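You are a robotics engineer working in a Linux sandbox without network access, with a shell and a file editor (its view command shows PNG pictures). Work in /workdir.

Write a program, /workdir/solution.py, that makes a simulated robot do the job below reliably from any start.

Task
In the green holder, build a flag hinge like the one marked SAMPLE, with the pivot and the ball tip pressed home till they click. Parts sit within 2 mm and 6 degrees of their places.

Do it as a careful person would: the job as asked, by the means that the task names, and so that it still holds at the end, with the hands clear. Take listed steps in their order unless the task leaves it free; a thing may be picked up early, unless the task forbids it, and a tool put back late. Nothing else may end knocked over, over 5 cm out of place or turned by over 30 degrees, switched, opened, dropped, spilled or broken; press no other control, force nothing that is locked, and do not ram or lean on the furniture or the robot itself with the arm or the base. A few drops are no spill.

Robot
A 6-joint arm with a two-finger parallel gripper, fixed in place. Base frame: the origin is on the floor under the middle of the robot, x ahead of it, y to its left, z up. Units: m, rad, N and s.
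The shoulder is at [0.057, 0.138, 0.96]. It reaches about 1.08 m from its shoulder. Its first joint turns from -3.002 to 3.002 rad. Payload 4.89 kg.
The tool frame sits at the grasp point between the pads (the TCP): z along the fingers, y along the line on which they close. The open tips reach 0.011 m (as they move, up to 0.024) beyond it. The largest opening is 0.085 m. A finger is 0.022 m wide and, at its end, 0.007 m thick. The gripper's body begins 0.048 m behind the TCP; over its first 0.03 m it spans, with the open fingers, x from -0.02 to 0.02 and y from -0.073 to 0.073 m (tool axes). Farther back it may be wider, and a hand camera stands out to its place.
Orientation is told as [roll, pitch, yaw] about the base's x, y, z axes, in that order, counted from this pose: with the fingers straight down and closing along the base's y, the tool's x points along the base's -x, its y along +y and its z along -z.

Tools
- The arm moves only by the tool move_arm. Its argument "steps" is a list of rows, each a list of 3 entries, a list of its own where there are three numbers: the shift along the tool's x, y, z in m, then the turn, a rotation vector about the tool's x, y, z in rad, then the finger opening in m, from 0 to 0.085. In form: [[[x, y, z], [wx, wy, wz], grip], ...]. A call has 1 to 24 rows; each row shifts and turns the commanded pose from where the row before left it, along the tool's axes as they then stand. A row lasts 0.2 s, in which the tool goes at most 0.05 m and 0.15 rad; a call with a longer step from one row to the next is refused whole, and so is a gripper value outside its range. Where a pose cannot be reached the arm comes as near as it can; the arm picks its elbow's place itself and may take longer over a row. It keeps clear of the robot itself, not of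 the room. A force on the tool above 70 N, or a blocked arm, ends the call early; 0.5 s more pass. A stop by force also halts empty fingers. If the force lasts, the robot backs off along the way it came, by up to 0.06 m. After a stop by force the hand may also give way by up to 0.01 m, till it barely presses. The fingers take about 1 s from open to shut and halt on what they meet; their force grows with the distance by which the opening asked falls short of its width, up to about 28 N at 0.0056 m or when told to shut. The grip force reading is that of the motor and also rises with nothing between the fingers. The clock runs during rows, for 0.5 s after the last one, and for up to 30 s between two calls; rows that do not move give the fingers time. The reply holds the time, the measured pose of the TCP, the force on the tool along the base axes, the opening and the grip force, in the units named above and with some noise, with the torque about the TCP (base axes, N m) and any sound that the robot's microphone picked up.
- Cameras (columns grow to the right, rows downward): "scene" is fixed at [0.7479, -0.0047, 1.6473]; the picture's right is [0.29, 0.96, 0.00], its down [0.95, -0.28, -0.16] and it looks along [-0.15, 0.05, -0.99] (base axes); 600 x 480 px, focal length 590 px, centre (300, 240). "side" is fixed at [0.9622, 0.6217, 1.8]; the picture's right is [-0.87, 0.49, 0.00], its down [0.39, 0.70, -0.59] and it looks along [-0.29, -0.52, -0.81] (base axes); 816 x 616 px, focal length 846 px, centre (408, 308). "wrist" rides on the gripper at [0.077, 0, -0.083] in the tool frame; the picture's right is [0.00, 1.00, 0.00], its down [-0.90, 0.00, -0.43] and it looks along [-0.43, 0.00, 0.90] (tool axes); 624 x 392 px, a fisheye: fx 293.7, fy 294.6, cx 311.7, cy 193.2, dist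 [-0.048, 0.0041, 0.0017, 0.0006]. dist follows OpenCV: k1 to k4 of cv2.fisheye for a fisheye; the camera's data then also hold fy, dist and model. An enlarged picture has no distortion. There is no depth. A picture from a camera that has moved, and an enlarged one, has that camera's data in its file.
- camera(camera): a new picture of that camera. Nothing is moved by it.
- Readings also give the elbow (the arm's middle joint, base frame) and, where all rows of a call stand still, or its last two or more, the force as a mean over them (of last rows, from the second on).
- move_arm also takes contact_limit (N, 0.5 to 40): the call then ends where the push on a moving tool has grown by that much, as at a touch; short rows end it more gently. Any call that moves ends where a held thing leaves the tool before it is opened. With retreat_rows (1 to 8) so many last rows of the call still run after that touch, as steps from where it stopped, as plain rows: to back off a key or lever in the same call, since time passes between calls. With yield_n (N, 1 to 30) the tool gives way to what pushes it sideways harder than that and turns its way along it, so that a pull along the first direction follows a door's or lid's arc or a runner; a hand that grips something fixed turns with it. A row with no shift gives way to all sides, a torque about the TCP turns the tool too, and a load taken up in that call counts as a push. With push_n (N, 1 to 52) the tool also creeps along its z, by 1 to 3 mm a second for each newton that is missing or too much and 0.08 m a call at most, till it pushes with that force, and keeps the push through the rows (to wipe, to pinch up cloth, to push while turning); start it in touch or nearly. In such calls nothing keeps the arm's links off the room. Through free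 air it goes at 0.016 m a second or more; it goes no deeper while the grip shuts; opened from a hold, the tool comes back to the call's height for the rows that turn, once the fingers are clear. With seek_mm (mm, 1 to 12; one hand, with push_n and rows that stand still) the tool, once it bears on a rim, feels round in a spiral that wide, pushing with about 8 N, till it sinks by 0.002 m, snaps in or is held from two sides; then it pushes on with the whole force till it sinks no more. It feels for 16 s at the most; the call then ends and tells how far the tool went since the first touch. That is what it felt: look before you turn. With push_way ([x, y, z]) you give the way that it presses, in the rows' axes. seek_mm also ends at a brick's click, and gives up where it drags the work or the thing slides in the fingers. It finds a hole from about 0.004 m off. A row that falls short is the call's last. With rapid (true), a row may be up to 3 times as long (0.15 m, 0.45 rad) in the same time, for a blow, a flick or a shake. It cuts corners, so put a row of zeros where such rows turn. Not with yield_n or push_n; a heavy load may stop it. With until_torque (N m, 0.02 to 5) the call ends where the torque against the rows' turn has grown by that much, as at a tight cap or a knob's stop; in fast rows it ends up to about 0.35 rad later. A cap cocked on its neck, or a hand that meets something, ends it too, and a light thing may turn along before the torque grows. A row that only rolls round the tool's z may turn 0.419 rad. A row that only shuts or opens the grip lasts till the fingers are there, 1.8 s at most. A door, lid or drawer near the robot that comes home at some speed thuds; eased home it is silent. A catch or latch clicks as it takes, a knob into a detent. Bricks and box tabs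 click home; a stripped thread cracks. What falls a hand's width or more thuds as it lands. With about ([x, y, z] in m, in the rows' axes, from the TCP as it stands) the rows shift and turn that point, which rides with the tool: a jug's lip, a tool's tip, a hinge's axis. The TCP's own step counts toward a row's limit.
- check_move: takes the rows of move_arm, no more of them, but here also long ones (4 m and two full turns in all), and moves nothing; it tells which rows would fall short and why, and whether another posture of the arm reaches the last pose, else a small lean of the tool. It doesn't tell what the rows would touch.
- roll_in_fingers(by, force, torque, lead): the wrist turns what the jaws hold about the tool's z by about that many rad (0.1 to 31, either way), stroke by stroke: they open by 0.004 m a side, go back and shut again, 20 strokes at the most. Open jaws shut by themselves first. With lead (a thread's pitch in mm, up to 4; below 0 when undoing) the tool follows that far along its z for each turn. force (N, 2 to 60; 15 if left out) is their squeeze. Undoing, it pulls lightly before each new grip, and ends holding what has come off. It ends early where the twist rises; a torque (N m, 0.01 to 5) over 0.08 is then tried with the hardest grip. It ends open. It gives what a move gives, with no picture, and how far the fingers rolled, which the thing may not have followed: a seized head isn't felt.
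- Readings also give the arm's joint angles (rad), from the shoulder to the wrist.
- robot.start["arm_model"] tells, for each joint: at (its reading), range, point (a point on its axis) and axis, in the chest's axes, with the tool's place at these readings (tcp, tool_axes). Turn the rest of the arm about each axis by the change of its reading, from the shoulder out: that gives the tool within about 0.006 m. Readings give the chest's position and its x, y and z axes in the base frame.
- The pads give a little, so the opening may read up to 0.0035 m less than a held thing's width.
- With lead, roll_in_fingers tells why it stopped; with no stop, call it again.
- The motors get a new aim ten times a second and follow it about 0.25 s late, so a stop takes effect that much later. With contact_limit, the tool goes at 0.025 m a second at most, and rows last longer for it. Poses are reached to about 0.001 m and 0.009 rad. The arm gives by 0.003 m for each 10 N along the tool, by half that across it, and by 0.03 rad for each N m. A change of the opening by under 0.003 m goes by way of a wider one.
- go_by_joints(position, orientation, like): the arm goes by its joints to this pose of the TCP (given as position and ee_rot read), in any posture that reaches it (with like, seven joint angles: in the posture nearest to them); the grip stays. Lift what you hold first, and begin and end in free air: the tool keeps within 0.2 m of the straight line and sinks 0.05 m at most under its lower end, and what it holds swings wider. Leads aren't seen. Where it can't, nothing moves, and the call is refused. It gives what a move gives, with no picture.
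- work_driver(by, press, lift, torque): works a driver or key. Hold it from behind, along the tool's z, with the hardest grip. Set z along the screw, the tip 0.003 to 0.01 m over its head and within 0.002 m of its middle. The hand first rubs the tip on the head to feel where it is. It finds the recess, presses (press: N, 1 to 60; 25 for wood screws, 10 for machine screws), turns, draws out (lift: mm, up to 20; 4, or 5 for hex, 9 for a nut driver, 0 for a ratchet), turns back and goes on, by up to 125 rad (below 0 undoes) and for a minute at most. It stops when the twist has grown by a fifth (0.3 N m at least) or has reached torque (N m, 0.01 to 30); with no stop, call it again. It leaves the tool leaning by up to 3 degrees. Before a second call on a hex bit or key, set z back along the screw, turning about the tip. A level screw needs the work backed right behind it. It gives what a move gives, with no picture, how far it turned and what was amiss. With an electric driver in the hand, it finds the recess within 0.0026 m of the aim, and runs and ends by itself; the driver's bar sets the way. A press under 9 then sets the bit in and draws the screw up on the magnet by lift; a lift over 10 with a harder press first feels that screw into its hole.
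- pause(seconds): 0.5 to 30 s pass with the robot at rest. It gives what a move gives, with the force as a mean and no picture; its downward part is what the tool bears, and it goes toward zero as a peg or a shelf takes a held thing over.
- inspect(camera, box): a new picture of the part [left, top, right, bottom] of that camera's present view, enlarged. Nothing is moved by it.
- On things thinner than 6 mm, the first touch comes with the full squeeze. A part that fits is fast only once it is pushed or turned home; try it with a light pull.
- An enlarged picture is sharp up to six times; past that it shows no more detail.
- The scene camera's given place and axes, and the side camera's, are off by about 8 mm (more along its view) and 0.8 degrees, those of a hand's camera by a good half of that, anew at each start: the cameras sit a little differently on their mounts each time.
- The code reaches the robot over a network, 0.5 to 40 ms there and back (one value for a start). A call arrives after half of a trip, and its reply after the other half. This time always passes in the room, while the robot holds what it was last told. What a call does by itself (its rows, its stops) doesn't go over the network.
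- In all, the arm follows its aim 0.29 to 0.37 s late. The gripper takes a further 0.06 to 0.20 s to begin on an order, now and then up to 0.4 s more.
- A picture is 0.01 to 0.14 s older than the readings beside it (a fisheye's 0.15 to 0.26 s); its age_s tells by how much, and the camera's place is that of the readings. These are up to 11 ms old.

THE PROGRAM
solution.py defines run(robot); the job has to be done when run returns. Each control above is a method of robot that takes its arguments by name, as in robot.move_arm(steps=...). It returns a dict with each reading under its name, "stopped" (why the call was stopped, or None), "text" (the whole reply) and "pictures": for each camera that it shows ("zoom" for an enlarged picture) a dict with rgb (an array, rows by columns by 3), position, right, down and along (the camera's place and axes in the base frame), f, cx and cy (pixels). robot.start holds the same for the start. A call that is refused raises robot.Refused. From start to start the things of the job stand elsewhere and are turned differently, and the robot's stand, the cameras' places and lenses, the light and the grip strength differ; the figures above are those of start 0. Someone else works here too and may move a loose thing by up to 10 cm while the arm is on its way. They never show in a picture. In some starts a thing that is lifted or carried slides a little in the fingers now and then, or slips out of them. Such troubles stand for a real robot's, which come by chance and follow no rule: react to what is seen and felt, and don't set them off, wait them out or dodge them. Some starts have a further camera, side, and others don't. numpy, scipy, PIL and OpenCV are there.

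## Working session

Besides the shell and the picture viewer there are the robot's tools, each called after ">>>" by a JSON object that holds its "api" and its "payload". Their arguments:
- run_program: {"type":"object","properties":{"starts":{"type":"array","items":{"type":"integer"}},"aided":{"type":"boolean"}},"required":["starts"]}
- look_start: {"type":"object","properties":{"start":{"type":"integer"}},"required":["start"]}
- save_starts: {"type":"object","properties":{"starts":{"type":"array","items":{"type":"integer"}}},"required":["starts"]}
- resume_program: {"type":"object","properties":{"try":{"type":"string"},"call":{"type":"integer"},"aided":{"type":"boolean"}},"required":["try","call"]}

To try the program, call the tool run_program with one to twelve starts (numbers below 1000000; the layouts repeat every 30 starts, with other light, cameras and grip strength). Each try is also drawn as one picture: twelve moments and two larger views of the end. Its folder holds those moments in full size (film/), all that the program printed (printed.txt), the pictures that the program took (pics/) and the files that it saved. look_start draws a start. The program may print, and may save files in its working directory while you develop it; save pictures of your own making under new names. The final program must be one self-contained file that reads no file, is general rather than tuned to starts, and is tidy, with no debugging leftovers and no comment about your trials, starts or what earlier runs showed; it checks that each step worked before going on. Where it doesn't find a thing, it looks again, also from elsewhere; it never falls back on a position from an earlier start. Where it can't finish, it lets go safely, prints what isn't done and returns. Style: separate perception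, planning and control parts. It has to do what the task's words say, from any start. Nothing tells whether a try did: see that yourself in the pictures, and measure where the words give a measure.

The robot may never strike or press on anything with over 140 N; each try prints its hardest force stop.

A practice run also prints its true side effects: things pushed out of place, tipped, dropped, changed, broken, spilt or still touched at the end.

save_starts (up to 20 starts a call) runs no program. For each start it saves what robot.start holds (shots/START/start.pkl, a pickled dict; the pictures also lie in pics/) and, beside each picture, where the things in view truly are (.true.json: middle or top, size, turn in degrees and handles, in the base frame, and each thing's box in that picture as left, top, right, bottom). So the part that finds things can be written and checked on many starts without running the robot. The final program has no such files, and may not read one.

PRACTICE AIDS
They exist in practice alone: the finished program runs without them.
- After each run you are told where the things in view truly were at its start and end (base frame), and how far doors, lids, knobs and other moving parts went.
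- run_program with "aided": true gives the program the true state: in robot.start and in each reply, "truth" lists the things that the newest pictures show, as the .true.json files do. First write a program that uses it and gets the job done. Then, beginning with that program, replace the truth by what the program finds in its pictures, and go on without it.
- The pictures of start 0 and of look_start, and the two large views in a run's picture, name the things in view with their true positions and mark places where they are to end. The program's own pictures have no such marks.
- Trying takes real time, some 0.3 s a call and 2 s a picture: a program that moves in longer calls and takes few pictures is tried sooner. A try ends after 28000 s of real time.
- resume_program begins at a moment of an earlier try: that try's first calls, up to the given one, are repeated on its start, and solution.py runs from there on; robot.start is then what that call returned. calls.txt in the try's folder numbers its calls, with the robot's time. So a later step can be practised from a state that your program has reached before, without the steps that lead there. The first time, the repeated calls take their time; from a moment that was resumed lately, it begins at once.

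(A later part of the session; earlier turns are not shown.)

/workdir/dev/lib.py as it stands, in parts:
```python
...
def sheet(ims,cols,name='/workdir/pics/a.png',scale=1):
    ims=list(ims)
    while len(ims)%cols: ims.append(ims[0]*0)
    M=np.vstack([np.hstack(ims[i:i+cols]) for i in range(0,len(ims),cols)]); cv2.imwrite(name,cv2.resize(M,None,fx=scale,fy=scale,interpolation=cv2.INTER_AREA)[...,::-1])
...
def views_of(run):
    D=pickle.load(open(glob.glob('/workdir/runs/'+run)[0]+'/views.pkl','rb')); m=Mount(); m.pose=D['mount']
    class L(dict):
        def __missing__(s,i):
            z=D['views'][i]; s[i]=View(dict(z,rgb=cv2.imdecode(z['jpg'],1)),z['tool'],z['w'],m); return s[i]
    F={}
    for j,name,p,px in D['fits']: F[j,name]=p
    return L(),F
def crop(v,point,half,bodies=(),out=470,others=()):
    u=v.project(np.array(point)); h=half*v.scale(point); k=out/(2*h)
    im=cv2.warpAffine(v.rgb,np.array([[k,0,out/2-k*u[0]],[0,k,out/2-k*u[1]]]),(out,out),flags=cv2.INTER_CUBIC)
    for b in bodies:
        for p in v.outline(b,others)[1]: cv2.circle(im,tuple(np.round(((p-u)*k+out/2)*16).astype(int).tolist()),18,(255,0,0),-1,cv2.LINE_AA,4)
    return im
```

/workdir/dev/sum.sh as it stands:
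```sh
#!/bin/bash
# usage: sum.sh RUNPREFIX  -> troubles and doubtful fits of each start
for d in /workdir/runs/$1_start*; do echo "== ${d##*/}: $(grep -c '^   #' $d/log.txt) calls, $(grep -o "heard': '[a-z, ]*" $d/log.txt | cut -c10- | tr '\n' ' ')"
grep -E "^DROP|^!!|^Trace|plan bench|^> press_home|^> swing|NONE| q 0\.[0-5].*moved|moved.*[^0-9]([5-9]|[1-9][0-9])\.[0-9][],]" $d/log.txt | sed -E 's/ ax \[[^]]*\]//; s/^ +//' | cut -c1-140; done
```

>>> {"api": "run_program", "payload": {"starts": [301,332,363,394,425,456,487,518,549,580,611,642]}}

```text
start 301: the program ran to its end; ended at 493 s after 243 calls; force stops 0; side effects: none; picture: runs/032_start301/film.png
truly, at the start (base frame, m): short hinge wing middle [0.866, -0.048, 0.778], turned 12.0 degrees; brass washer middle [0.797, 0.2, 0.771], turned -123.0 degrees; black ball race middle [0.772, 0.161, 0.774], turned -123.0 degrees; brass washer middle [0.747, 0.123, 0.771], turned -123.0 degrees; long hinge wing middle [0.924, -0.278, 0.772], turned -166.0 degrees; stepped pivot middle [0.832, 0.164, 0.812], turned -123.0 degrees; ball tip middle [0.796, 0.109, 0.775], turned -123.0 degrees; parts board middle [0.79, 0.149, 0.772], turned -123.0 degrees
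truly, at the end (base frame, m): short hinge wing middle [0.91, 0.015, 0.781], turned -90.0 degrees; brass washer middle [0.91, 0.034, 0.805], turned -150.0 degrees; black ball race middle [0.91, 0.034, 0.811], turned -114.0 degrees; brass washer middle [0.91, 0.034, 0.816], turned -114.0 degrees; long hinge wing middle [0.91, 0.069, 0.84], turned 90.0 degrees; stepped pivot middle [0.91, 0.035, 0.823], turned -140.0 degrees; ball tip middle [0.91, 0.035, 0.88], turned -125.0 degrees; parts board middle [0.79, 0.149, 0.772], turned -123.0 degrees; parts board middle [0.87, -0.155, 0.768], turned -90.0 degrees; raking hook middle [1.29, 0.179, 0.937], turned -87.0 degrees
truly, parts that move: press ram slides from 0 (shut) to 86 (open) mm: -0 at the start, -0 to -0 on the way, -0 at the end; hinge's free leaf turns from 178 (shut) to 0 (open) degrees: -0 at the start, -0 to -0 on the way, -0 at the end
The hinge is built.

start 332: the program ran to its end; ended at 526 s after 256 calls; force stops 0; side effects: none; picture: runs/032_start332/film.png
truly, at the start (base frame, m): short hinge wing middle [0.654, -0.136, 0.757], turned 91.0 degrees; brass washer middle [0.752, 0.095, 0.771], turned -126.0 degrees; black ball race middle [0.725, 0.057, 0.774], turned -126.0 degrees; brass washer middle [0.698, 0.02, 0.771], turned -126.0 degrees; long hinge wing middle [0.783, -0.311, 0.772], turned 45.0 degrees; stepped pivot middle [0.785, 0.057, 0.812], turned -126.0 degrees; ball tip middle [0.747, 0.004, 0.775], turned -126.0 degrees; parts board middle [0.742, 0.044, 0.772], turned -126.0 degrees
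truly, at the end (base frame, m): short hinge wing middle [0.86, -0.034, 0.781], turned -90.0 degrees; brass washer middle [0.86, -0.015, 0.805], turned -140.0 degrees; black ball race middle [0.86, -0.015, 0.811], turned -120.0 degrees; brass washer middle [0.86, -0.015, 0.816], turned -111.0 degrees; long hinge wing middle [0.86, 0.019, 0.84], turned 89.0 degrees; stepped pivot middle [0.86, -0.015, 0.823], turned -135.0 degrees; ball tip middle [0.86, -0.015, 0.88], turned -133.0 degrees; parts board middle [0.742, 0.044, 0.772], turned -126.0 degrees; parts board middle [0.736, -0.166, 0.768], turned -114.0 degrees; raking hook middle [1.24, 0.129, 0.937], turned -87.0 degrees
truly, parts that move: hinge's free leaf turns from 178 (shut) to 0 (open) degrees: -0 at the start, -0 to -0 on the way, -0 at the end
The hinge is built.

start 363: the program ran to its end; ended at 3105 s after 1125 calls; force stops 0; side effects: fl tip on the floor; picture: runs/032_start363/film.png
truly, at the start (base frame, m): short hinge wing middle [0.653, -0.345, 0.773], turned 45.0 degrees; brass washer middle [0.695, 0.071, 0.771], turned -95.0 degrees; black ball race middle [0.691, 0.025, 0.774], turned -95.0 degrees; brass washer middle [0.686, -0.021, 0.771], turned -95.0 degrees; long hinge wing middle [0.694, -0.134, 0.772], turned -59.0 degrees; stepped pivot middle [0.742, 0.055, 0.812], turned -95.0 degrees; ball tip middle [0.735, 0.023, 0.775], turned 160.0 degrees
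truly, at the end (base frame, m): short hinge wing middle [0.81, -0.085, 0.781], turned -90.0 degrees; brass washer middle [0.81, -0.066, 0.805], turned -107.0 degrees; black ball race middle [0.81, -0.066, 0.811], turned -119.0 degrees; brass washer middle [0.81, -0.066, 0.816], turned -84.0 degrees; long hinge wing middle [0.81, -0.031, 0.84], turned 90.0 degrees; stepped pivot middle [0.81, -0.065, 0.823], turned -105.0 degrees; ball tip middle [0.583, 0.259, 0.015], turned -47.0 degrees; parts board middle [0.712, 0.023, 0.772], turned -95.0 degrees; parts board middle [0.77, -0.255, 0.768], turned -90.0 degrees
truly, parts that move: hinge's free leaf turns from 178 (shut) to 0 (open) degrees: -0 at the start, -0 to -0 on the way, -0 at the end; hinge's free leaf turns from 178 (shut) to 0 (open) degrees: -0 at the start, -0 to -0 on the way, -0 at the end; hinge's free leaf turns from 178 (shut) to 0 (open) degrees: -0 at the start, -0 to -0 on the way, -0 at the end
Not done: fitting the ball tip.

start 394: the program ran to its end; ended at 2647 s after 924 calls; force stops 0; side effects: none; picture: runs/032_start394/film.png
truly, at the start (base frame, m): short hinge wing middle [0.638, -0.283, 0.757], turned 84.0 degrees; brass washer middle [0.78, 0.153, 0.771], turned -53.0 degrees; black ball race middle [0.808, 0.116, 0.774], turned -53.0 degrees; brass washer middle [0.835, 0.08, 0.771], turned -53.0 degrees; long hinge wing middle [0.839, -0.279, 0.772], turned 82.0 degrees; stepped pivot middle [0.826, 0.174, 0.812], turned -53.0 degrees; ball tip middle [0.865, 0.122, 0.775], turned -53.0 degrees; parts board middle [0.825, 0.13, 0.772], turned -53.0 degrees
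truly, at the end (base frame, m): short hinge wing middle [0.748, -0.015, 0.757], turned 172.0 degrees; brass washer middle [0.809, -0.076, 0.759], turned 59.0 degrees; black ball race middle [0.81, -0.066, 0.764], turned -77.0 degrees; brass washer middle [0.81, -0.065, 0.77], turned -65.0 degrees; long hinge wing middle [0.838, 0.014, 0.761], turned 125.0 degrees; stepped pivot middle [0.772, 0.024, 0.76], turned 172.0 degrees; ball tip middle [0.865, 0.122, 0.775], turned -53.0 degrees; parts board middle [0.825, 0.13, 0.772], turned -53.0 degrees; raking hook middle [1.19, 0.079, 0.937], turned -87.0 degrees; parts board middle [0.715, -0.259, 0.768], turned -90.0 degrees
truly, parts that move: press ram slides from 0 (shut) to 86 (open) mm: -0 at the start, -0 to -0 on the way, -0 at the end; hinge's free leaf turns from 178 (shut) to 0 (open) degrees: -0 at the start, -0 to -0 on the way, -0 at the end
Not done: fitting the long wing, ball tip.

start 425: the program ran to its end; ended at 549 s after 260 calls; force stops 0; side effects: none; picture: runs/032_start425/film.png
truly, at the start (base frame, m): short hinge wing middle [0.87, -0.113, 0.783], turned -76.0 degrees; brass washer middle [0.826, 0.278, 0.771], turned -79.0 degrees; black ball race middle [0.834, 0.233, 0.774], turned -79.0 degrees; brass washer middle [0.843, 0.187, 0.771], turned -79.0 degrees; long hinge wing middle [0.701, -0.151, 0.772], turned -154.0 degrees; stepped pivot middle [0.876, 0.276, 0.812], turned -79.0 degrees; ball tip middle [0.888, 0.212, 0.775], turned -79.0 degrees
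truly, at the end (base frame, m): short hinge wing middle [0.86, 0.016, 0.781], turned -90.0 degrees; brass washer middle [0.86, 0.035, 0.805], turned -105.0 degrees; black ball race middle [0.86, 0.035, 0.811], turned -82.0 degrees; brass washer middle [0.86, 0.035, 0.816], turned -82.0 degrees; long hinge wing middle [0.86, 0.069, 0.84], turned 90.0 degrees; stepped pivot middle [0.86, 0.035, 0.823], turned -90.0 degrees; ball tip middle [0.86, 0.035, 0.88], turned -89.0 degrees; parts board middle [0.844, -0.125, 0.768], turned -102.0 degrees; parts board middle [0.856, 0.237, 0.772], turned -79.0 degrees; raking hook middle [1.24, 0.179, 0.937], turned -87.0 degrees
truly, parts that move: press ram slides from 0 (shut) to 86 (open) mm: -0 at the start, -0 to -0 on the way, -0 at the end
The hinge is built.

start 456: the program ran to its end; ended at 476 s after 240 calls; force stops 0; side effects: none; picture: runs/032_start456/film.png
truly, at the start (base frame, m): short hinge wing middle [0.845, -0.3, 0.773], turned 21.0 degrees; brass washer middle [0.841, 0.245, 0.771], turned -91.0 degrees; black ball race middle [0.84, 0.199, 0.774], turned -91.0 degrees; brass washer middle [0.838, 0.153, 0.771], turned -91.0 degrees; long hinge wing middle [0.638, -0.02, 0.772], turned -132.0 degrees; stepped pivot middle [0.889, 0.233, 0.812], turned -91.0 degrees; ball tip middle [0.899, 0.162, 0.775], turned -118.0 degrees; parts board middle [0.862, 0.198, 0.772], turned -91.0 degrees; parts board middle [0.77, -0.155, 0.768], turned -90.0 degrees
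truly, at the end (base frame, m): short hinge wing middle [0.81, 0.016, 0.781], turned -90.0 degrees; brass washer middle [0.81, 0.035, 0.816], turned -112.0 degrees; black ball race middle [0.81, 0.035, 0.811], turned -94.0 degrees; brass washer middle [0.81, 0.035, 0.805], turned -104.0 degrees; long hinge wing middle [0.81, 0.069, 0.84], turned 91.0 degrees; stepped pivot middle [0.81, 0.035, 0.823], turned -105.0 degrees; ball tip middle [0.81, 0.035, 0.88], turned -121.0 degrees; parts board middle [0.862, 0.198, 0.772], turned -91.0 degrees; parts board middle [0.77, -0.155, 0.768], turned -90.0 degrees; raking hook middle [1.19, 0.179, 0.937], turned -87.0 degrees
truly, parts that move: press ram slides from 0 (shut) to 86 (open) mm: -0 at the start, -0 to -0 on the way, -0 at the end; hinge's free leaf turns from 178 (shut) to 0 (open) degrees: -0 at the start, -0 to -0 on the way, -0 at the end; hinge's free leaf turns from 178 (shut) to 0 (open) degrees: -0 at the start, -0 to -0 on the way, -0 at the end
The hinge is built.

start 487: the program ran to its end; ended at 495 s after 240 calls; force stops 0; side effects: none; picture: runs/032_start487/film.png
truly, at the start (base frame, m): short hinge wing middle [0.676, -0.106, 0.773], turned -141.0 degrees; brass washer middle [0.843, 0.287, 0.771], turned -79.0 degrees; black ball race middle [0.851, 0.241, 0.774], turned -79.0 degrees; brass washer middle [0.86, 0.196, 0.771], turned -79.0 degrees; long hinge wing middle [0.777, 0.073, 0.772], turned 51.0 degrees; stepped pivot middle [0.893, 0.285, 0.812], turned -79.0 degrees; ball tip middle [0.898, 0.205, 0.775], turned 2.0 degrees
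truly, at the end (base frame, m): short hinge wing middle [0.86, 0.066, 0.781], turned -90.0 degrees; brass washer middle [0.86, 0.085, 0.816], turned -90.0 degrees; black ball race middle [0.86, 0.085, 0.811], turned -72.0 degrees; brass washer middle [0.86, 0.085, 0.805], turned -87.0 degrees; long hinge wing middle [0.86, 0.119, 0.84], turned 90.0 degrees; stepped pivot middle [0.86, 0.085, 0.823], turned -101.0 degrees; ball tip middle [0.86, 0.085, 0.88], turned -14.0 degrees; parts board middle [0.873, 0.245, 0.772], turned -79.0 degrees; parts board middle [0.82, -0.105, 0.768], turned -90.0 degrees; raking hook middle [1.24, 0.229, 0.937], turned -87.0 degrees
truly, parts that move: press ram slides from 0 (shut) to 86 (open) mm: -0 at the start, -0 to -0 on the way, -0 at the end
The hinge is built.

start 518: the program ran to its end; ended at 449 s after 221 calls; force stops 0; side effects: none; picture: runs/032_start518/film.png
truly, at the start (base frame, m): short hinge wing middle [0.899, -0.146, 0.773], turned -71.0 degrees; brass washer middle [0.751, 0.204, 0.771], turned -116.0 degrees; black ball race middle [0.731, 0.163, 0.774], turned -116.0 degrees; brass washer middle [0.711, 0.121, 0.771], turned -116.0 degrees; long hinge wing middle [0.766, -0.071, 0.772], turned 121.0 degrees; stepped pivot middle [0.79, 0.173, 0.812], turned -116.0 degrees; ball tip middle [0.752, 0.109, 0.775], turned -82.0 degrees; parts board middle [0.82, -0.205, 0.768], turned -90.0 degrees
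truly, at the end (base frame, m): short hinge wing middle [0.86, -0.034, 0.781], turned -90.0 degrees; brass washer middle [0.86, -0.015, 0.816], turned -120.0 degrees; black ball race middle [0.86, -0.016, 0.811], turned -115.0 degrees; brass washer middle [0.86, -0.016, 0.805], turned -142.0 degrees; long hinge wing middle [0.86, 0.019, 0.84], turned 90.0 degrees; stepped pivot middle [0.86, -0.015, 0.823], turned -135.0 degrees; ball tip middle [0.86, -0.015, 0.88], turned -89.0 degrees; parts board middle [0.751, 0.153, 0.772], turned -116.0 degrees; parts board middle [0.82, -0.205, 0.768], turned -90.0 degrees; raking hook middle [1.24, 0.129, 0.937], turned -87.0 degrees
truly, parts that move: press ram slides from 0 (shut) to 86 (open) mm: -0 at the start, -0 to -0 on the way, -0 at the end
The hinge is built.

start 549: the program ran to its end; ended at 489 s after 236 calls; force stops 0; side effects: none; picture: runs/032_start549/film.png
truly, at the start (base frame, m): short hinge wing middle [0.642, -0.267, 0.783], turned -145.0 degrees; brass washer middle [0.694, 0.137, 0.771], turned -70.0 degrees; black ball race middle [0.71, 0.094, 0.774], turned -70.0 degrees; brass washer middle [0.725, 0.051, 0.771], turned -70.0 degrees; long hinge wing middle [0.817, -0.177, 0.772], turned 171.0 degrees; stepped pivot middle [0.744, 0.144, 0.812], turned -70.0 degrees; ball tip middle [0.782, 0.057, 0.775], turned -81.0 degrees; parts board middle [0.73, 0.102, 0.772], turned -70.0 degrees
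truly, at the end (base frame, m): short hinge wing middle [0.81, -0.034, 0.781], turned -90.0 degrees; brass washer middle [0.81, -0.016, 0.805], turned -83.0 degrees; black ball race middle [0.81, -0.016, 0.811], turned -80.0 degrees; brass washer middle [0.81, -0.016, 0.816], turned -69.0 degrees; long hinge wing middle [0.81, 0.019, 0.84], turned 90.0 degrees; stepped pivot middle [0.81, -0.015, 0.823], turned -89.0 degrees; ball tip middle [0.81, -0.015, 0.88], turned -77.0 degrees; parts board middle [0.731, 0.101, 0.772], turned -70.0 degrees; parts board middle [0.686, -0.212, 0.768], turned -94.0 degrees; raking hook middle [1.19, 0.129, 0.937], turned -87.0 degrees
The hinge is built.

start 580: the program ran to its end; ended at 468 s after 232 calls; force stops 0; side effects: none; picture: runs/032_start580/film.png
truly, at the start (base frame, m): short hinge wing middle [0.734, -0.032, 0.773], turned -108.0 degrees; brass washer middle [0.875, 0.388, 0.771], turned -107.0 degrees; black ball race middle [0.862, 0.344, 0.774], turned -107.0 degrees; brass washer middle [0.848, 0.3, 0.771], turned -107.0 degrees; long hinge wing middle [0.746, 0.091, 0.772], turned 159.0 degrees; stepped pivot middle [0.919, 0.363, 0.812], turned -107.0 degrees; ball tip middle [0.909, 0.315, 0.775], turned -170.0 degrees; parts board middle [0.87, -0.055, 0.768], turned -90.0 degrees
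truly, at the end (base frame, m): short hinge wing middle [0.91, 0.116, 0.781], turned -90.0 degrees; brass washer middle [0.91, 0.135, 0.816], turned -115.0 degrees; black ball race middle [0.91, 0.135, 0.811], turned -115.0 degrees; brass washer middle [0.91, 0.135, 0.805], turned -115.0 degrees; long hinge wing middle [0.91, 0.169, 0.84], turned 90.0 degrees; stepped pivot middle [0.91, 0.135, 0.823], turned -119.0 degrees; ball tip middle [0.91, 0.135, 0.88], turned 178.0 degrees; parts board middle [0.883, 0.338, 0.772], turned -107.0 degrees; parts board middle [0.87, -0.055, 0.768], turned -90.0 degrees; raking hook middle [1.29, 0.279, 0.937], turned -87.0 degrees
truly, parts that move: press ram slides from 0 (shut) to 86 (open) mm: -0 at the start, -0 to -0 on the way, -0 at the end
The hinge is built.

start 611: the program ran to its end; ended at 683 s after 319 calls; force stops 0; side effects: none; picture: runs/032_start611/film.png
truly, at the start (base frame, m): short hinge wing middle [0.708, -0.184, 0.773], turned -18.0 degrees; brass washer middle [0.755, 0.163, 0.771], turned -99.0 degrees; black ball race middle [0.748, 0.117, 0.774], turned -99.0 degrees; brass washer middle [0.74, 0.072, 0.771], turned -99.0 degrees; long hinge wing middle [0.794, -0.103, 0.756], turned 103.0 degrees; stepped pivot middle [0.802, 0.144, 0.812], turned -99.0 degrees; ball tip middle [0.781, 0.117, 0.775], turned -96.0 degrees
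truly, at the end (base frame, m): short hinge wing middle [0.86, -0.084, 0.781], turned -90.0 degrees; brass washer middle [0.86, -0.065, 0.805], turned -120.0 degrees; black ball race middle [0.86, -0.065, 0.811], turned -120.0 degrees; brass washer middle [0.86, -0.065, 0.816], turned -101.0 degrees; long hinge wing middle [0.86, -0.031, 0.84], turned 90.0 degrees; stepped pivot middle [0.86, -0.065, 0.823], turned -120.0 degrees; ball tip middle [0.86, -0.065, 0.88], turned -104.0 degrees; parts board middle [0.769, 0.114, 0.772], turned -99.0 degrees; parts board middle [0.82, -0.255, 0.768], turned -90.0 degrees; raking hook middle [1.24, 0.079, 0.937], turned -87.0 degrees
The hinge is built.

start 642: the program ran to its end; ended at 483 s after 231 calls; force stops 0; side effects: none; picture: runs/032_start642/film.png
truly, at the start (base frame, m): short hinge wing middle [0.773, 0.441, 0.777], turned 23.0 degrees; brass washer middle [0.579, 0.602, 0.771], turned -32.0 degrees; black ball race middle [0.617, 0.577, 0.774], turned -32.0 degrees; brass washer middle [0.656, 0.552, 0.771], turned -32.0 degrees; long hinge wing middle [0.876, 0.218, 0.772], turned 45.0 degrees; stepped pivot middle [0.614, 0.637, 0.812], turned -32.0 degrees; ball tip middle [0.669, 0.602, 0.775], turned -32.0 degrees
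truly, at the end (base frame, m): short hinge wing middle [0.703, 0.443, 0.781], turned -45.0 degrees; brass washer middle [0.69, 0.456, 0.816], turned -37.0 degrees; black ball race middle [0.69, 0.456, 0.811], turned -29.0 degrees; brass washer middle [0.69, 0.456, 0.805], turned -45.0 degrees; long hinge wing middle [0.666, 0.48, 0.84], turned 135.0 degrees; stepped pivot middle [0.69, 0.456, 0.823], turned -44.0 degrees; ball tip middle [0.689, 0.456, 0.88], turned -37.0 degrees; parts board middle [0.629, 0.596, 0.772], turned -32.0 degrees; parts board middle [0.795, 0.293, 0.768], turned -45.0 degrees; raking hook middle [0.856, 0.827, 0.937], turned -42.0 degrees
truly, parts that move: press ram slides from 0 (shut) to 86 (open) mm: -0 at the start, -0 to -0 on the way, -0 at the end
The hinge is built.
```

```bash
cd /workdir/dev; ./sum.sh 032 | awk '/^==/{n=0} {n++; if(n<=22) print}'
```

```text
== 032_start301: 243 calls, snap snap 
== 032_start332: 256 calls, snap snap 
plan bench cost 1.78 snug True tool z [0.43, 0.39, -0.81] y [-0.0, 0.9, 0.43] 6.0s
plan bench cost 2.67 snug True tool z [0.43, 0.27, -0.86] y [-0.01, 0.96, 0.3] 5.5s
== 032_start363: 1125 calls, snap thud thud, thud, thud, thud 
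!! the arm was stopped on its way: stopped in row 14: the held thing left the tool; the commanded pose is now the measured one
find_over [47, 48] NONE long wing [808.8, -64.1, 830.0] yaw 93.2 q 0.17 moved [-1.1, 1.4, 11.4] 21deg
plan bench cost 3.20 snug True tool z [-0.02, -0.44, -0.9] y [-0.71, 0.64, -0.3] 6.1s
plan bench cost 0.53 snug True tool z [0.17, -0.17, -0.97] y [0.71, 0.71, 0.0] 27.7s
!! the long wing had to be laid in the open first
find_over [57, 58] NONE long wing [808.6, -60.4, 817.1] yaw 95.5 q 0.17 moved [-1.3, 5.1, -1.5] 23deg
plan bench cost 1.78 snug True tool z [0.28, -0.5, -0.82] y [-0.87, 0.23, -0.43] 4.7s
plan bench cost 2.67 snug True tool z [0.19, -0.5, -0.85] y [-0.91, 0.23, -0.34] 2.6s
!! the arm was stopped on its way: stopped in row 7: the held thing left the tool; the commanded pose is now the measured one
find_over [67, 68] NONE long wing [810.5, -66.0, 819.0] yaw 89.7 q 0.15 moved [0.6, -0.5, 0.5] 20deg
plan bench cost 2.00 snug True tool z [0.26, -0.52, -0.81] y [-0.86, 0.25, -0.43] 5.0s
plan bench cost 2.67 snug True tool z [0.17, -0.5, -0.85] y [-0.9, 0.27, -0.34] 3.4s
!! the arm was stopped on its way: stopped in row 13: the held thing left the tool; the commanded pose is now the measured one
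find_over [87, 88] NONE ball tip [810.2, -65.4, 864.4] yaw -90.4 q 0.30 moved [0.3, 0.0, -1.1] 10deg
!! the ball tip was not found
find_over [122, 123] NONE ball tip [810.2, -65.5, 864.5] yaw -90.2 q 0.30 moved [0.2, -0.0, -1.1] 10deg
!! the ball tip was not found
find_over [157, 158] NONE ball tip [809.8, -65.5, 854.4] yaw -96.5 q 0.44 moved [-0.2, -0.0, -11.1] 7deg
!! the ball tip was not found
find_over [192, 193] NONE ball tip [809.6, -65.5, 854.4] yaw -96.9 q 0.45 moved [-0.3, -0.0, -11.2] 7deg
!! the ball tip was not found
== 032_start394: 924 calls, snap 
plan bench cost 2.29 snug True tool z [0.47, 0.26, -0.84] y [0.09, 0.93, 0.34] 5.6s
plan bench cost 2.67 snug True tool z [0.37, 0.24, -0.9] y [0.1, 0.95, 0.3] 3.6s
find_over [40, 41] NONE washer [807.6, -60.7, 813.6] yaw -90.7 q 0.13 moved [-2.6, 4.6, 9.2] 23deg
!! the washer is not seen in the hinge
find_over [42, 43] NONE washer [812.3, -60.5, 810.9] yaw -90.2 q 0.14 moved [2.2, 4.7, 6.5] 8deg
find_again [71, 72, 73]  washer [765.4, -12.8, 758.5] yaw 82.4 q 0.55 moved [-0.2, -0.4, 0.1] 0deg
find_over [81, 82] NONE ball race [812.1, -59.5, 814.0] yaw -92.0 q 0.15 moved [1.9, 5.7, 6.6] 15deg
!! the ball race is not seen in the hinge
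find_over [83, 84] NONE ball race [805.5, -61.9, 811.8] yaw -85.6 q 0.15 moved [-4.7, 3.3, 4.4] 27deg
find_again [90, 91, 92] NONE ball race [758.7, -29.8, 771.2] yaw 83.3 q 0.44 moved [-0.6, -0.5, 1.2] 1deg
find_again [101, 102, 103]  ball race [768.3, 37.4, 763.3] yaw 81.0 q 0.49 moved [-0.2, -3.2, -1.1] 2deg
find_again [104, 105, 106]  ball race [766.1, 31.2, 766.9] yaw 81.2 q 0.51 moved [-1.6, -6.6, 1.3] 1deg
find_again [115] NONE ball race [762.2, 30.3, 768.6] yaw 82.4 q 0.34 moved [-4.3, -2.9, 2.1] 5deg
!! the ball race is not where it was
find_over [116, 117] NONE ball race [805.5, -60.5, 813.5] yaw -90.1 q 0.14 moved [-4.7, 4.7, 6.1] 17deg
find_again [123, 124, 125]  ball race [762.5, -17.3, 768.8] yaw 75.2 q 0.46 moved [0.2, -0.0, -0.5] 2deg
find_over [155, 156] NONE washer [808.2, -61.3, 817.6] yaw -90.1 q 0.13 moved [-1.9, 4.0, 2.3] 26deg
!! the washer is not seen in the hinge
find_over [157, 158] NONE washer [807.3, -60.2, 819.6] yaw -88.6 q 0.11 moved [-2.9, 5.0, 4.2] 28deg
find_over [196, 197] NONE long wing [806.1, -61.4, 820.1] yaw 89.5 q 0.16 moved [-4.1, 3.8, 1.7] 20deg
!! the long wing is not seen in the hinge
== 032_start425: 260 calls, snap snap 
find_again [13]  short wing [865.7, -96.4, 755.3] yaw -75.9 q 0.73 moved [0.7, -1.8, -6.5] 1deg
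find_again [14]  short wing [865.8, -96.4, 756.5] yaw -75.3 q 0.92 moved [0.8, -1.8, -5.2] 1deg
find_held [16]  short wing [863.0, 35.9, 806.0] yaw -91.4 q 0.52 moved [-0.0, -0.1, 0.5] 1deg
find_again [19] NONE washer [825.9, 277.8, 769.5] yaw -83.1 q 0.83 moved [0.4, 0.5, -2.4] 9deg
!! the washer is not where it was
find_again [38]  washer [844.0, 187.7, 766.1] yaw -84.9 q 0.79 moved [0.8, 0.7, -5.1] 4deg
== 032_start456: 240 calls, snap snap 
== 032_start487: 240 calls, snap snap 
== 032_start518: 221 calls, snap snap 
== 032_start549: 236 calls, snap snap 
== 032_start580: 232 calls, snap snap 
== 032_start611: 319 calls, snap snap 
plan bench cost 2.67 snug True tool z [-0.31, 0.27, -0.91] y [-0.22, 0.91, 0.34] 3.8s
plan bench cost 3.20 snug True tool z [-0.31, 0.22, -0.92] y [-0.22, 0.93, 0.3] 3.2s
!! no free way for the arm
find_over [47, 48] NONE long wing [860.0, -66.2, 818.6] yaw 90.7 q 0.17 moved [0.1, -1.0, 1.1] 21deg
plan bench cost 2.29 snug True tool z [-0.41, 0.28, -0.87] y [0.2, -0.9, -0.39] 4.5s
plan bench cost 2.67 snug True tool z [-0.41, 0.24, -0.88] y [0.2, -0.92, -0.34] 3.0s
== 032_start642: 231 calls, snap snap 
```

```bash
cd /workdir/dev; awk '/> approach pivot/{c++} c>=1' ../runs/032_start394/log.txt | grep -vE "^       (holder|sample|parts|peg|long|short|ball|washer)" | grep -vE "find_again .*(board|race|tip)" | sed -E 's/ rss [0-9]+//' | head -100 | cut -c1-150
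```

```text
> approach pivot [826.4, 174.2, 761.0] ax [-0.005, -0.002, 1.0] yaw -53.0 q 0.71
      plan goal cost 0.00 snug False tool z [0.0, 0.0, -1.0] y [-0.92, 0.39, -0.0] 0.2s
> stand_off pivot [826.4, 174.2, 761.0] ax [-0.005, -0.002, 1.0] yaw -53.0 q 0.71
   #88 t207.9 [11]  p[824.4, 173.7, 968.6] F[-0.01, 0.36, 0.13] w0.042 g0.0  
   #89 view 23
> check_surroundings
      find_again [23]  pivot [826.3, 175.0, 759.0] ax [-0.001, -0.008, 1.0] yaw -53.0 q 0.67 moved [-0.1, 0.8, -2.1] 0deg
      find_again [23]  washer [780.2, 153.4, 770.1] ax [0.0, -0.001, 1.0] yaw -46.1 q 0.90 moved [-0.3, 0.1, -1.3] 4deg
      find_again [23]  washer [835.8, 79.6, 769.0] ax [-0.001, 0.0, 1.0] yaw -37.8 q 1.00 moved [0.1, -0.2, -2.2] 5deg
   #90 view 24
      find_again [24]  pivot [826.8, 175.8, 760.2] ax [-0.007, -0.015, 1.0] yaw -53.0 q 0.78 moved [0.4, 1.6, -0.8] 1deg
> stand_off pivot [826.8, 175.8, 760.2] ax [-0.007, -0.015, 1.0] yaw -53.0 q 0.71
   #91 t213.3 [5]  p[825.8, 173.1, 902.5] F[0.26, 0.16, -0.47] w0.042 g0.1  
   #92 view 25
      find_again [24, 25]  pivot [827.0, 175.9, 760.9] ax [-0.009, -0.018, 1.0] yaw -53.0 q 0.76 moved [0.1, 0.0, 0.7] 0deg
< approach 6s
> pick_up pivot [827.0, 175.9, 760.9] ax [-0.009, -0.018, 1.0] yaw -53.0 q 0.71
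   #93 t217.1 [4]  p[826.0, 173.7, 893.4] F[0.13, -0.04, 0.0] w0.0222 g0.0  
   #94 t221.4 [18] push_n=5 p[826.0, 174.2, 856.1] F[0.24, 0.11, -0.06] w0.0222 g0.1  
   #95 t222.5 [2] push_n=2.5 p[826.6, 174.9, 854.2] F[0.23, -0.24, 0.07] w0.0222 g0.0  
   #96 t223.6 [2] push_n=2.5 p[826.5, 175.0, 852.0] F[-0.03, 0.18, 0.3] w0.0222 g0.1  
   #97 t224.7 [2] push_n=2.5 p[826.9, 175.0, 850.0] F[0.22, 0.03, 0.0] w0.0222 g0.1  
   #98 t226.8 [4]  p[826.8, 174.9, 850.0] F[-0.02, 0.13, -0.03] w0.0101 g44.7  
   #99 t229.1 [8]  p[826.6, 174.9, 899.1] F[0.07, 0.03, -0.7] w0.0101 g45.0  
> set_down
> line_up
   #100 t233.4 [17]  p[810.6, -62.5, 923.7] F[-0.13, -0.07, -0.39] w0.0101 g44.3  
> measure_held
   #101 view 26
      find_held [26]  pivot [810.5, -63.5, 830.5] ax [0.021, 0.025, 0.999] yaw -74.6 q 0.73 moved [0.1, -0.5, -4.1] 2deg
   #102 t235.9 [4]  p[808.4, -67.2, 903.3] F[0.22, 0.0, -0.56] w0.0101 g44.4  
   #103 t237.4 [4]  p[808.4, -67.2, 903.3] F[0.09, 0.26, -0.72] w0.0101 g45.1  
   #104 t238.9 [4]  p[808.2, -67.1, 901.9] F[-0.03, -0.1, -0.61] w0.0101 g44.6  
   #105 t240.4 [4]  p[808.4, -67.0, 903.6] F[0.31, 0.04, -0.51] w0.0101 g45.4  
   #106 t244.7 [18] push_n=5 p[808.9, -67.1, 893.9] F[-0.42, 0.13, 3.22] w0.0101 g45.2  
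   #107 t248.2 [14] push_n=5 p[808.2, -66.6, 885.8] F[0.3, 1.26, 2.11] w0.0101 g44.6  
   #108 t250.9 [10] push_n=5 p[808.2, -66.4, 877.0] F[0.63, 2.55, 0.47] w0.0101 g44.9  
   #109 t252.8 [6] push_n=5 p[808.0, -66.4, 872.4] F[1.0, 2.34, 0.69] w0.0101 g44.7  
   #110 t254.3 [4] push_n=5 p[808.2, -66.2, 868.6] F[1.32, 2.66, 0.77] w0.0101 g44.6  
   #111 t255.6 [3] push_n=5 p[808.0, -66.4, 866.8] F[1.1, 3.28, 1.3] w0.0101 g44.9  
   #112 t256.7 [2] push_n=5 p[808.1, -66.2, 865.2] F[0.72, 3.13, 1.92] w0.0101 g44.7  
   #113 t258.0 [3] push_n=2.5 p[808.1, -66.3, 864.6] F[0.95, 2.72, 1.43] w0.0101 g44.9  
   #114 t259.1 [2] push_n=2.5 p[808.1, -66.3, 864.4] F[0.89, 2.9, 1.38] w0.0101 g45.1  
> press
   #115 t261.0 [6] push_n=8 p[808.5, -66.2, 860.4] F[0.63, 3.59, 4.02] w0.0101 g45.2  {'heard': 'snap'}
   #116 t262.9 [6] push_n=12 p[808.8, -66.0, 860.3] F[-0.78, 4.2, 10.72] w0.0101 g44.7  
   #117 t264.4 [4] push_n=2 p[808.7, -66.2, 860.9] F[0.09, 3.5, 4.4] w0.0101 g45.0  
> release pivot [810.2, -65.3, 770.4] ax [0.0, 0.001, 1.0] yaw -74.9 q 0.00
   #118 t266.7 [4]  p[808.8, -66.0, 860.8] F[0.05, 0.28, 0.12] w0.0196 g0.1  
   #119 t268.6 [6]  p[808.5, -66.5, 910.5] F[-0.22, 0.02, 0.19] w0.0196 g0.0  
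> review
   #120 t270.3 [5]  p[785.2, -85.7, 962.4] F[-0.05, 0.05, 0.06] w0.0196 g0.1  
   #121 view 27
   #122 t274.9 [18]  p[785.8, -45.4, 960.5] F[0.2, -0.36, 0.02] w0.0196 g0.1  
   #123 view 28
      find_over [27, 28]  pivot [810.1, -65.9, 770.9] ax [-0.005, 0.003, 1.0] yaw -89.9 q 0.67 moved [-0.0, -0.6, 0.5] 0deg
> count_in pivot [810.2, -65.3, 770.4] ax [0.0, 0.001, 1.0] yaw -89.9 q 0.00
< add_next 10s
> add_next
> approach washer [780.5, 153.3, 771.4] ax [-0.001, -0.0, 1.0] yaw -50.4 q 1.00
      plan goal cost 0.00 snug False tool z [0.0, 0.0, -1.0] y [0.09, 1.0, 0.0] 1.9s
> stand_off washer [780.5, 153.3, 771.4] ax [-0.001, -0.0, 1.0] yaw -50.4 q 1.00
   #124 t282.2 [11]  p[780.4, 153.6, 876.5] F[0.23, 0.15, -0.38] w0.0527 g0.0  
   #125 view 29
> check_surroundings
      find_again [29]  washer [781.5, 152.9, 767.6] ax [-0.001, 0.0, 1.0] yaw -51.0 q 0.81 moved [1.0, -0.4, -3.8] 1deg
   #126 view 30
      find_again [30]  washer [780.9, 153.1, 768.8] ax [0.002, 0.0, 1.0] yaw -50.4 q 0.99 moved [0.4, -0.2, -2.6] 0deg
> stand_off washer [780.9, 153.1, 768.8] ax [0.002, 0.0, 1.0] yaw -50.4 q 1.00
   #127 t285.3 [5]  p[782.1, 153.1, 807.9] F[0.52, -0.12, -0.44] w0.0527 g0.0  
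   #128 view 31
      find_again [30, 31]  washer [780.2, 153.2, 770.6] ax [0.002, 0.0, 1.0] yaw -43.4 q 1.00 moved [-0.7, 0.1, 1.8] 7deg
< approach 4s
> pick_up washer [780.2, 153.2, 770.6] ax [0.002, 0.0, 1.0] yaw -43.4 q 1.00
   #129 t287.3 [4]  p[780.5, 152.5, 800.9] F[0.03, -0.07, -0.16] w0.0314 g0.0  
   #130 t288.8 [4]  p[779.5, 152.9, 803.1] F[0.06, 0.1, -0.17] w0.0314 g0.1  
   #131 t290.3 [4]  p[779.6, 152.7, 801.1] F[0.02, 0.26, 0.02] w0.0314 g0.3  
   #132 t291.8 [4] push_n=5 p[779.8, 152.9, 793.2] F[0.09, -0.05, -0.04] w0.0314 g0.1  
   #133 t292.9 [2] push_n=2.5 p[779.7, 152.8, 790.7] F[-0.23, -0.04, 0.19] w0.0314 g0.0  
   #134 t294.0 [2] push_n=2.5 p[779.7, 152.8, 788.8] F[-0.05, -0.1, -0.03] w0.0314 g0.1  
   #135 t296.1 [4]  p[779.7, 152.8, 788.8] F[-0.03, -0.12, -0.26] w0.0197 g45.2  
   #136 t298.2 [7]  p[779.4, 152.8, 823.2] F[-0.18, 0.15, -0.15] w0.0197 g45.0  
> set_down
> line_up
   #137 t303.0 [18]  p[808.0, -66.0, 926.5] F[-0.05, -0.21, -0.14] w0.0197 g44.9  
> measure_held
   #138 view 32
      find_held [32]  washer [808.4, -66.6, 908.1] ax [0.013, 0.001, 1.0] yaw -90.1 q 0.89 moved [-0.3, -0.4, -0.2] 1deg
   #139 t304.9 [4]  p[810.5, -64.7, 899.0] F[0.17, -0.12, -0.18] w0.0197 g44.6  
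   #140 t306.4 [4]  p[810.5, -64.7, 898.9] F[-0.01, 0.1, 0.11] w0.0197 g45.2  
   #141 t307.9 [4]  p[809.6, -64.6, 897.8] F[-0.06, 0.05, -0.36] w0.0197 g45.0  
   #142 t312.6 [20] push_n=5 p[809.7, -64.5, 856.6] F[-0.08, -0.11, 0.02] w0.0197 g44.6  
   #143 t315.5 [11] push_n=5 p[809.7, -64.5, 834.2] F[-0.23, -0.28, -0.05] w0.0197 g44.3  
   #144 t316.6 [2] push_n=2.5 p[809.4, -64.9, 831.7] F[-0.76, -0.35, 0.1] w0.0197 g44.7  
   #145 t317.7 [2] push_n=2.5 p[809.5, -65.0, 830.0] F[-0.54, -0.6, -0.1] w0.0197 g44.9  
> release washer [810.2, -65.2, 804.4] ax [0.0, 0.001, 1.0] yaw -89.9 q 0.00
   #146 t319.6 [4]  p[809.8, -63.8, 830.2] F[-0.12, 0.0, 0.03] w0.0293 g0.1  
   #147 t321.9 [8]  p[808.1, -64.4, 910.3] F[-0.17, 0.12, 0.24] w0.0293 g0.1  
> review
   #148 t323.9 [6]  p[785.9, -44.4, 945.2] F[-0.02, -0.01, 0.38] w0.0293 g0.1  
```

```bash
cd /workdir/dev; awk '/#148 t323/{c++} c>=1' ../runs/032_start394/log.txt | grep -vE "^       (holder|sample|parts|peg|long|short|ball|washer)" | grep -vE "find_again .*(board|race|tip)" | sed -E 's/ rss [0-9]+//' | head -62 | cut -c1-170
```

```text
   #148 t323.9 [6]  p[785.9, -44.4, 945.2] F[-0.02, -0.01, 0.38] w0.0293 g0.1  
   #149 view 33
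   #150 t328.5 [18]  p[787.0, -85.1, 943.3] F[0.2, 0.36, 0.32] w0.0293 g0.0  
   #151 view 34
      find_over [33, 34]  washer [810.1, -65.3, 809.2] ax [0.034, 0.07, 0.997] yaw -88.3 q 0.75 moved [-0.1, -0.0, 4.8] 5deg
< add_next 6s
> add_next
> approach washer [810.1, -65.3, 809.2] ax [0.034, 0.07, 0.997] yaw -88.3 q 0.75
      plan goal cost 0.00 snug False tool z [-0.03, -0.07, -1.0] y [-0.73, 0.69, -0.02] 2.1s
> stand_off washer [810.1, -65.3, 809.2] ax [0.034, 0.07, 0.997] yaw -88.3 q 0.75
   #152 t333.1 [6]  p[815.3, -58.5, 918.8] F[0.22, -0.38, -0.26] w0.0524 g0.0  
   #153 view 35
> check_surroundings
      find_again [35]  washer [810.8, -64.6, 806.6] ax [0.001, 0.001, 1.0] yaw -88.3 q 0.82 moved [0.7, 0.7, -2.6] 4deg
   #154 view 36
      find_again [36]  washer [810.7, -64.6, 806.9] ax [0.001, 0.001, 1.0] yaw -88.4 q 0.82 moved [0.6, 0.6, -2.3] 4deg
> stand_off washer [810.7, -64.6, 806.9] ax [0.001, 0.001, 1.0] yaw -88.4 q 0.75
   #155 t335.6 [5]  p[810.9, -63.5, 843.7] F[0.41, -0.12, -0.21] w0.0524 g0.0  
   #156 view 37
      find_again [36, 37]  washer [810.0, -65.4, 810.6] ax [0.002, 0.002, 1.0] yaw -86.4 q 0.70 moved [-0.7, -0.8, 3.7] 2deg
< approach 3s
> pick_up washer [810.0, -65.4, 810.6] ax [0.002, 0.002, 1.0] yaw -86.4 q 0.75
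   #157 t337.6 [5]  p[810.5, -65.3, 903.1] F[-0.13, 0.16, 0.14] w0.0323 g0.0  
   #158 t342.4 [20] push_n=5 p[809.7, -65.3, 860.7] F[0.1, 0.04, -0.15] w0.0323 g0.1  
   #159 t345.4 [12] push_n=5 p[810.0, -65.2, 835.7] F[0.01, -0.14, -0.08] w0.0323 g0.1  
   #160 t346.6 [2] push_n=5 p[810.2, -65.2, 831.8] F[0.16, 0.41, 0.15] w0.0323 g0.0  
   #161 t347.6 [2] push_n=2.5 p[810.2, -65.4, 829.7] F[0.26, -0.09, 0.15] w0.0323 g0.0  
   #162 t349.6 [4]  p[810.2, -65.3, 829.7] F[-0.32, 0.11, 0.15] w0.0198 g44.5  
   #163 t352.5 [11]  p[810.0, -64.1, 906.1] F[-0.03, -0.1, -2.02] w0.0198 g44.9  
> set_down
> line_up
   #164 t354.1 [4]  p[810.8, -64.4, 926.4] F[-0.19, -0.2, -2.19] w0.0198 g44.6  
> measure_held
   #165 view 38
      find_held [38]  washer [811.8, -63.6, 903.5] ax [0.108, 0.12, 0.987] yaw -89.4 q 0.72 moved [1.1, 0.8, -3.8] 9deg
   #166 t357.3 [7]  p[808.1, -70.4, 931.0] F[0.25, 0.26, -0.42] w0.0198 g44.8  
> measure_held
   #167 view 39
      find_held [39]  washer [810.0, -67.1, 909.7] ax [0.026, 0.045, 0.999] yaw -74.9 q 0.96 moved [-0.5, -0.9, 1.1] 3deg
   #168 t359.2 [4]  p[807.2, -70.3, 901.0] F[0.16, 0.01, -0.37] w0.0198 g44.3  
   #169 t360.7 [4]  p[807.5, -69.1, 902.0] F[0.32, -0.13, -0.27] w0.0198 g44.4  
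   #170 t365.4 [20] push_n=5 p[807.5, -69.1, 860.1] F[0.15, 0.02, 0.0] w0.0198 g45.2  
   #171 t368.4 [11] push_n=5 p[807.7, -69.1, 837.0] F[-0.02, -0.05, -0.01] w0.0198 g45.1  
   #172 t369.6 [3] push_n=2.5 p[807.6, -69.0, 834.5] F[-0.14, -0.04, -0.17] w0.0198 g44.8  
   #173 t370.8 [2] push_n=2.5 p[807.7, -69.3, 831.3] F[-0.17, 0.18, 0.17] w0.0198 g45.2  
> release washer [810.2, -65.2, 804.4] ax [0.0, 0.001, 1.0] yaw -74.9 q 0.00
   #174 t372.4 [4]  p[807.7, -69.3, 831.3] F[0.02, 0.01, 0.36] w0.0296 g0.0  
   #175 t374.8 [8]  p[807.8, -69.0, 912.5] F[-0.12, -0.02, 0.23] w0.0296 g0.1  
> review
   #176 t376.9 [7]  p[786.3, -85.9, 944.9] F[0.04, -0.1, 0.06] w0.0296 g0.1  
   #177 view 40
   #178 t381.5 [18]  p[785.0, -45.1, 944.7] F[-0.01, -0.1, 0.15] w0.0296 g0.0  
   #179 view 41
      find_over [40, 41] NONE washer [807.6, -60.7, 813.6] ax [-0.372, 0.115, 0.921] yaw -90.7 q 0.13 moved [-2.6, 4.6, 9.2] 23deg
< review 6s
!! the washer is not seen in the hinge
Mishap: the washer is not seen in the hinge.
> take_bearings
> clear_hand
   #180 t388.9 [4]  p[785.0, -45.1, 944.7] F[0.06, 0.02, 0.14] w0.0396 g0.1  
> review
   #181 t390.4 [4]  p[785.0, -45.1, 944.7] F[0.09, 0.27, 0.01] w0.0396 g0.2  
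```

```bash
cd /workdir/dev; cat > /tmp/k1.py <<'E'
exec(open('/tmp/p1.py').read().split("if __name__")[0])
V,F=views_of('032_start394'); c=[0.81,-0.065,0.81]
sheet([crop(V[i],c,0.035,out=400) for i in (33,34,37)]+[crop(V[38],[0.81,-0.065,0.86],0.075,out=400),crop(V[39],[0.81,-0.065,0.86],0.075,out=400),crop(V[40],c,0.07,out=400)],3)
E
python /tmp/k1.py
```

```text
(no output)
```

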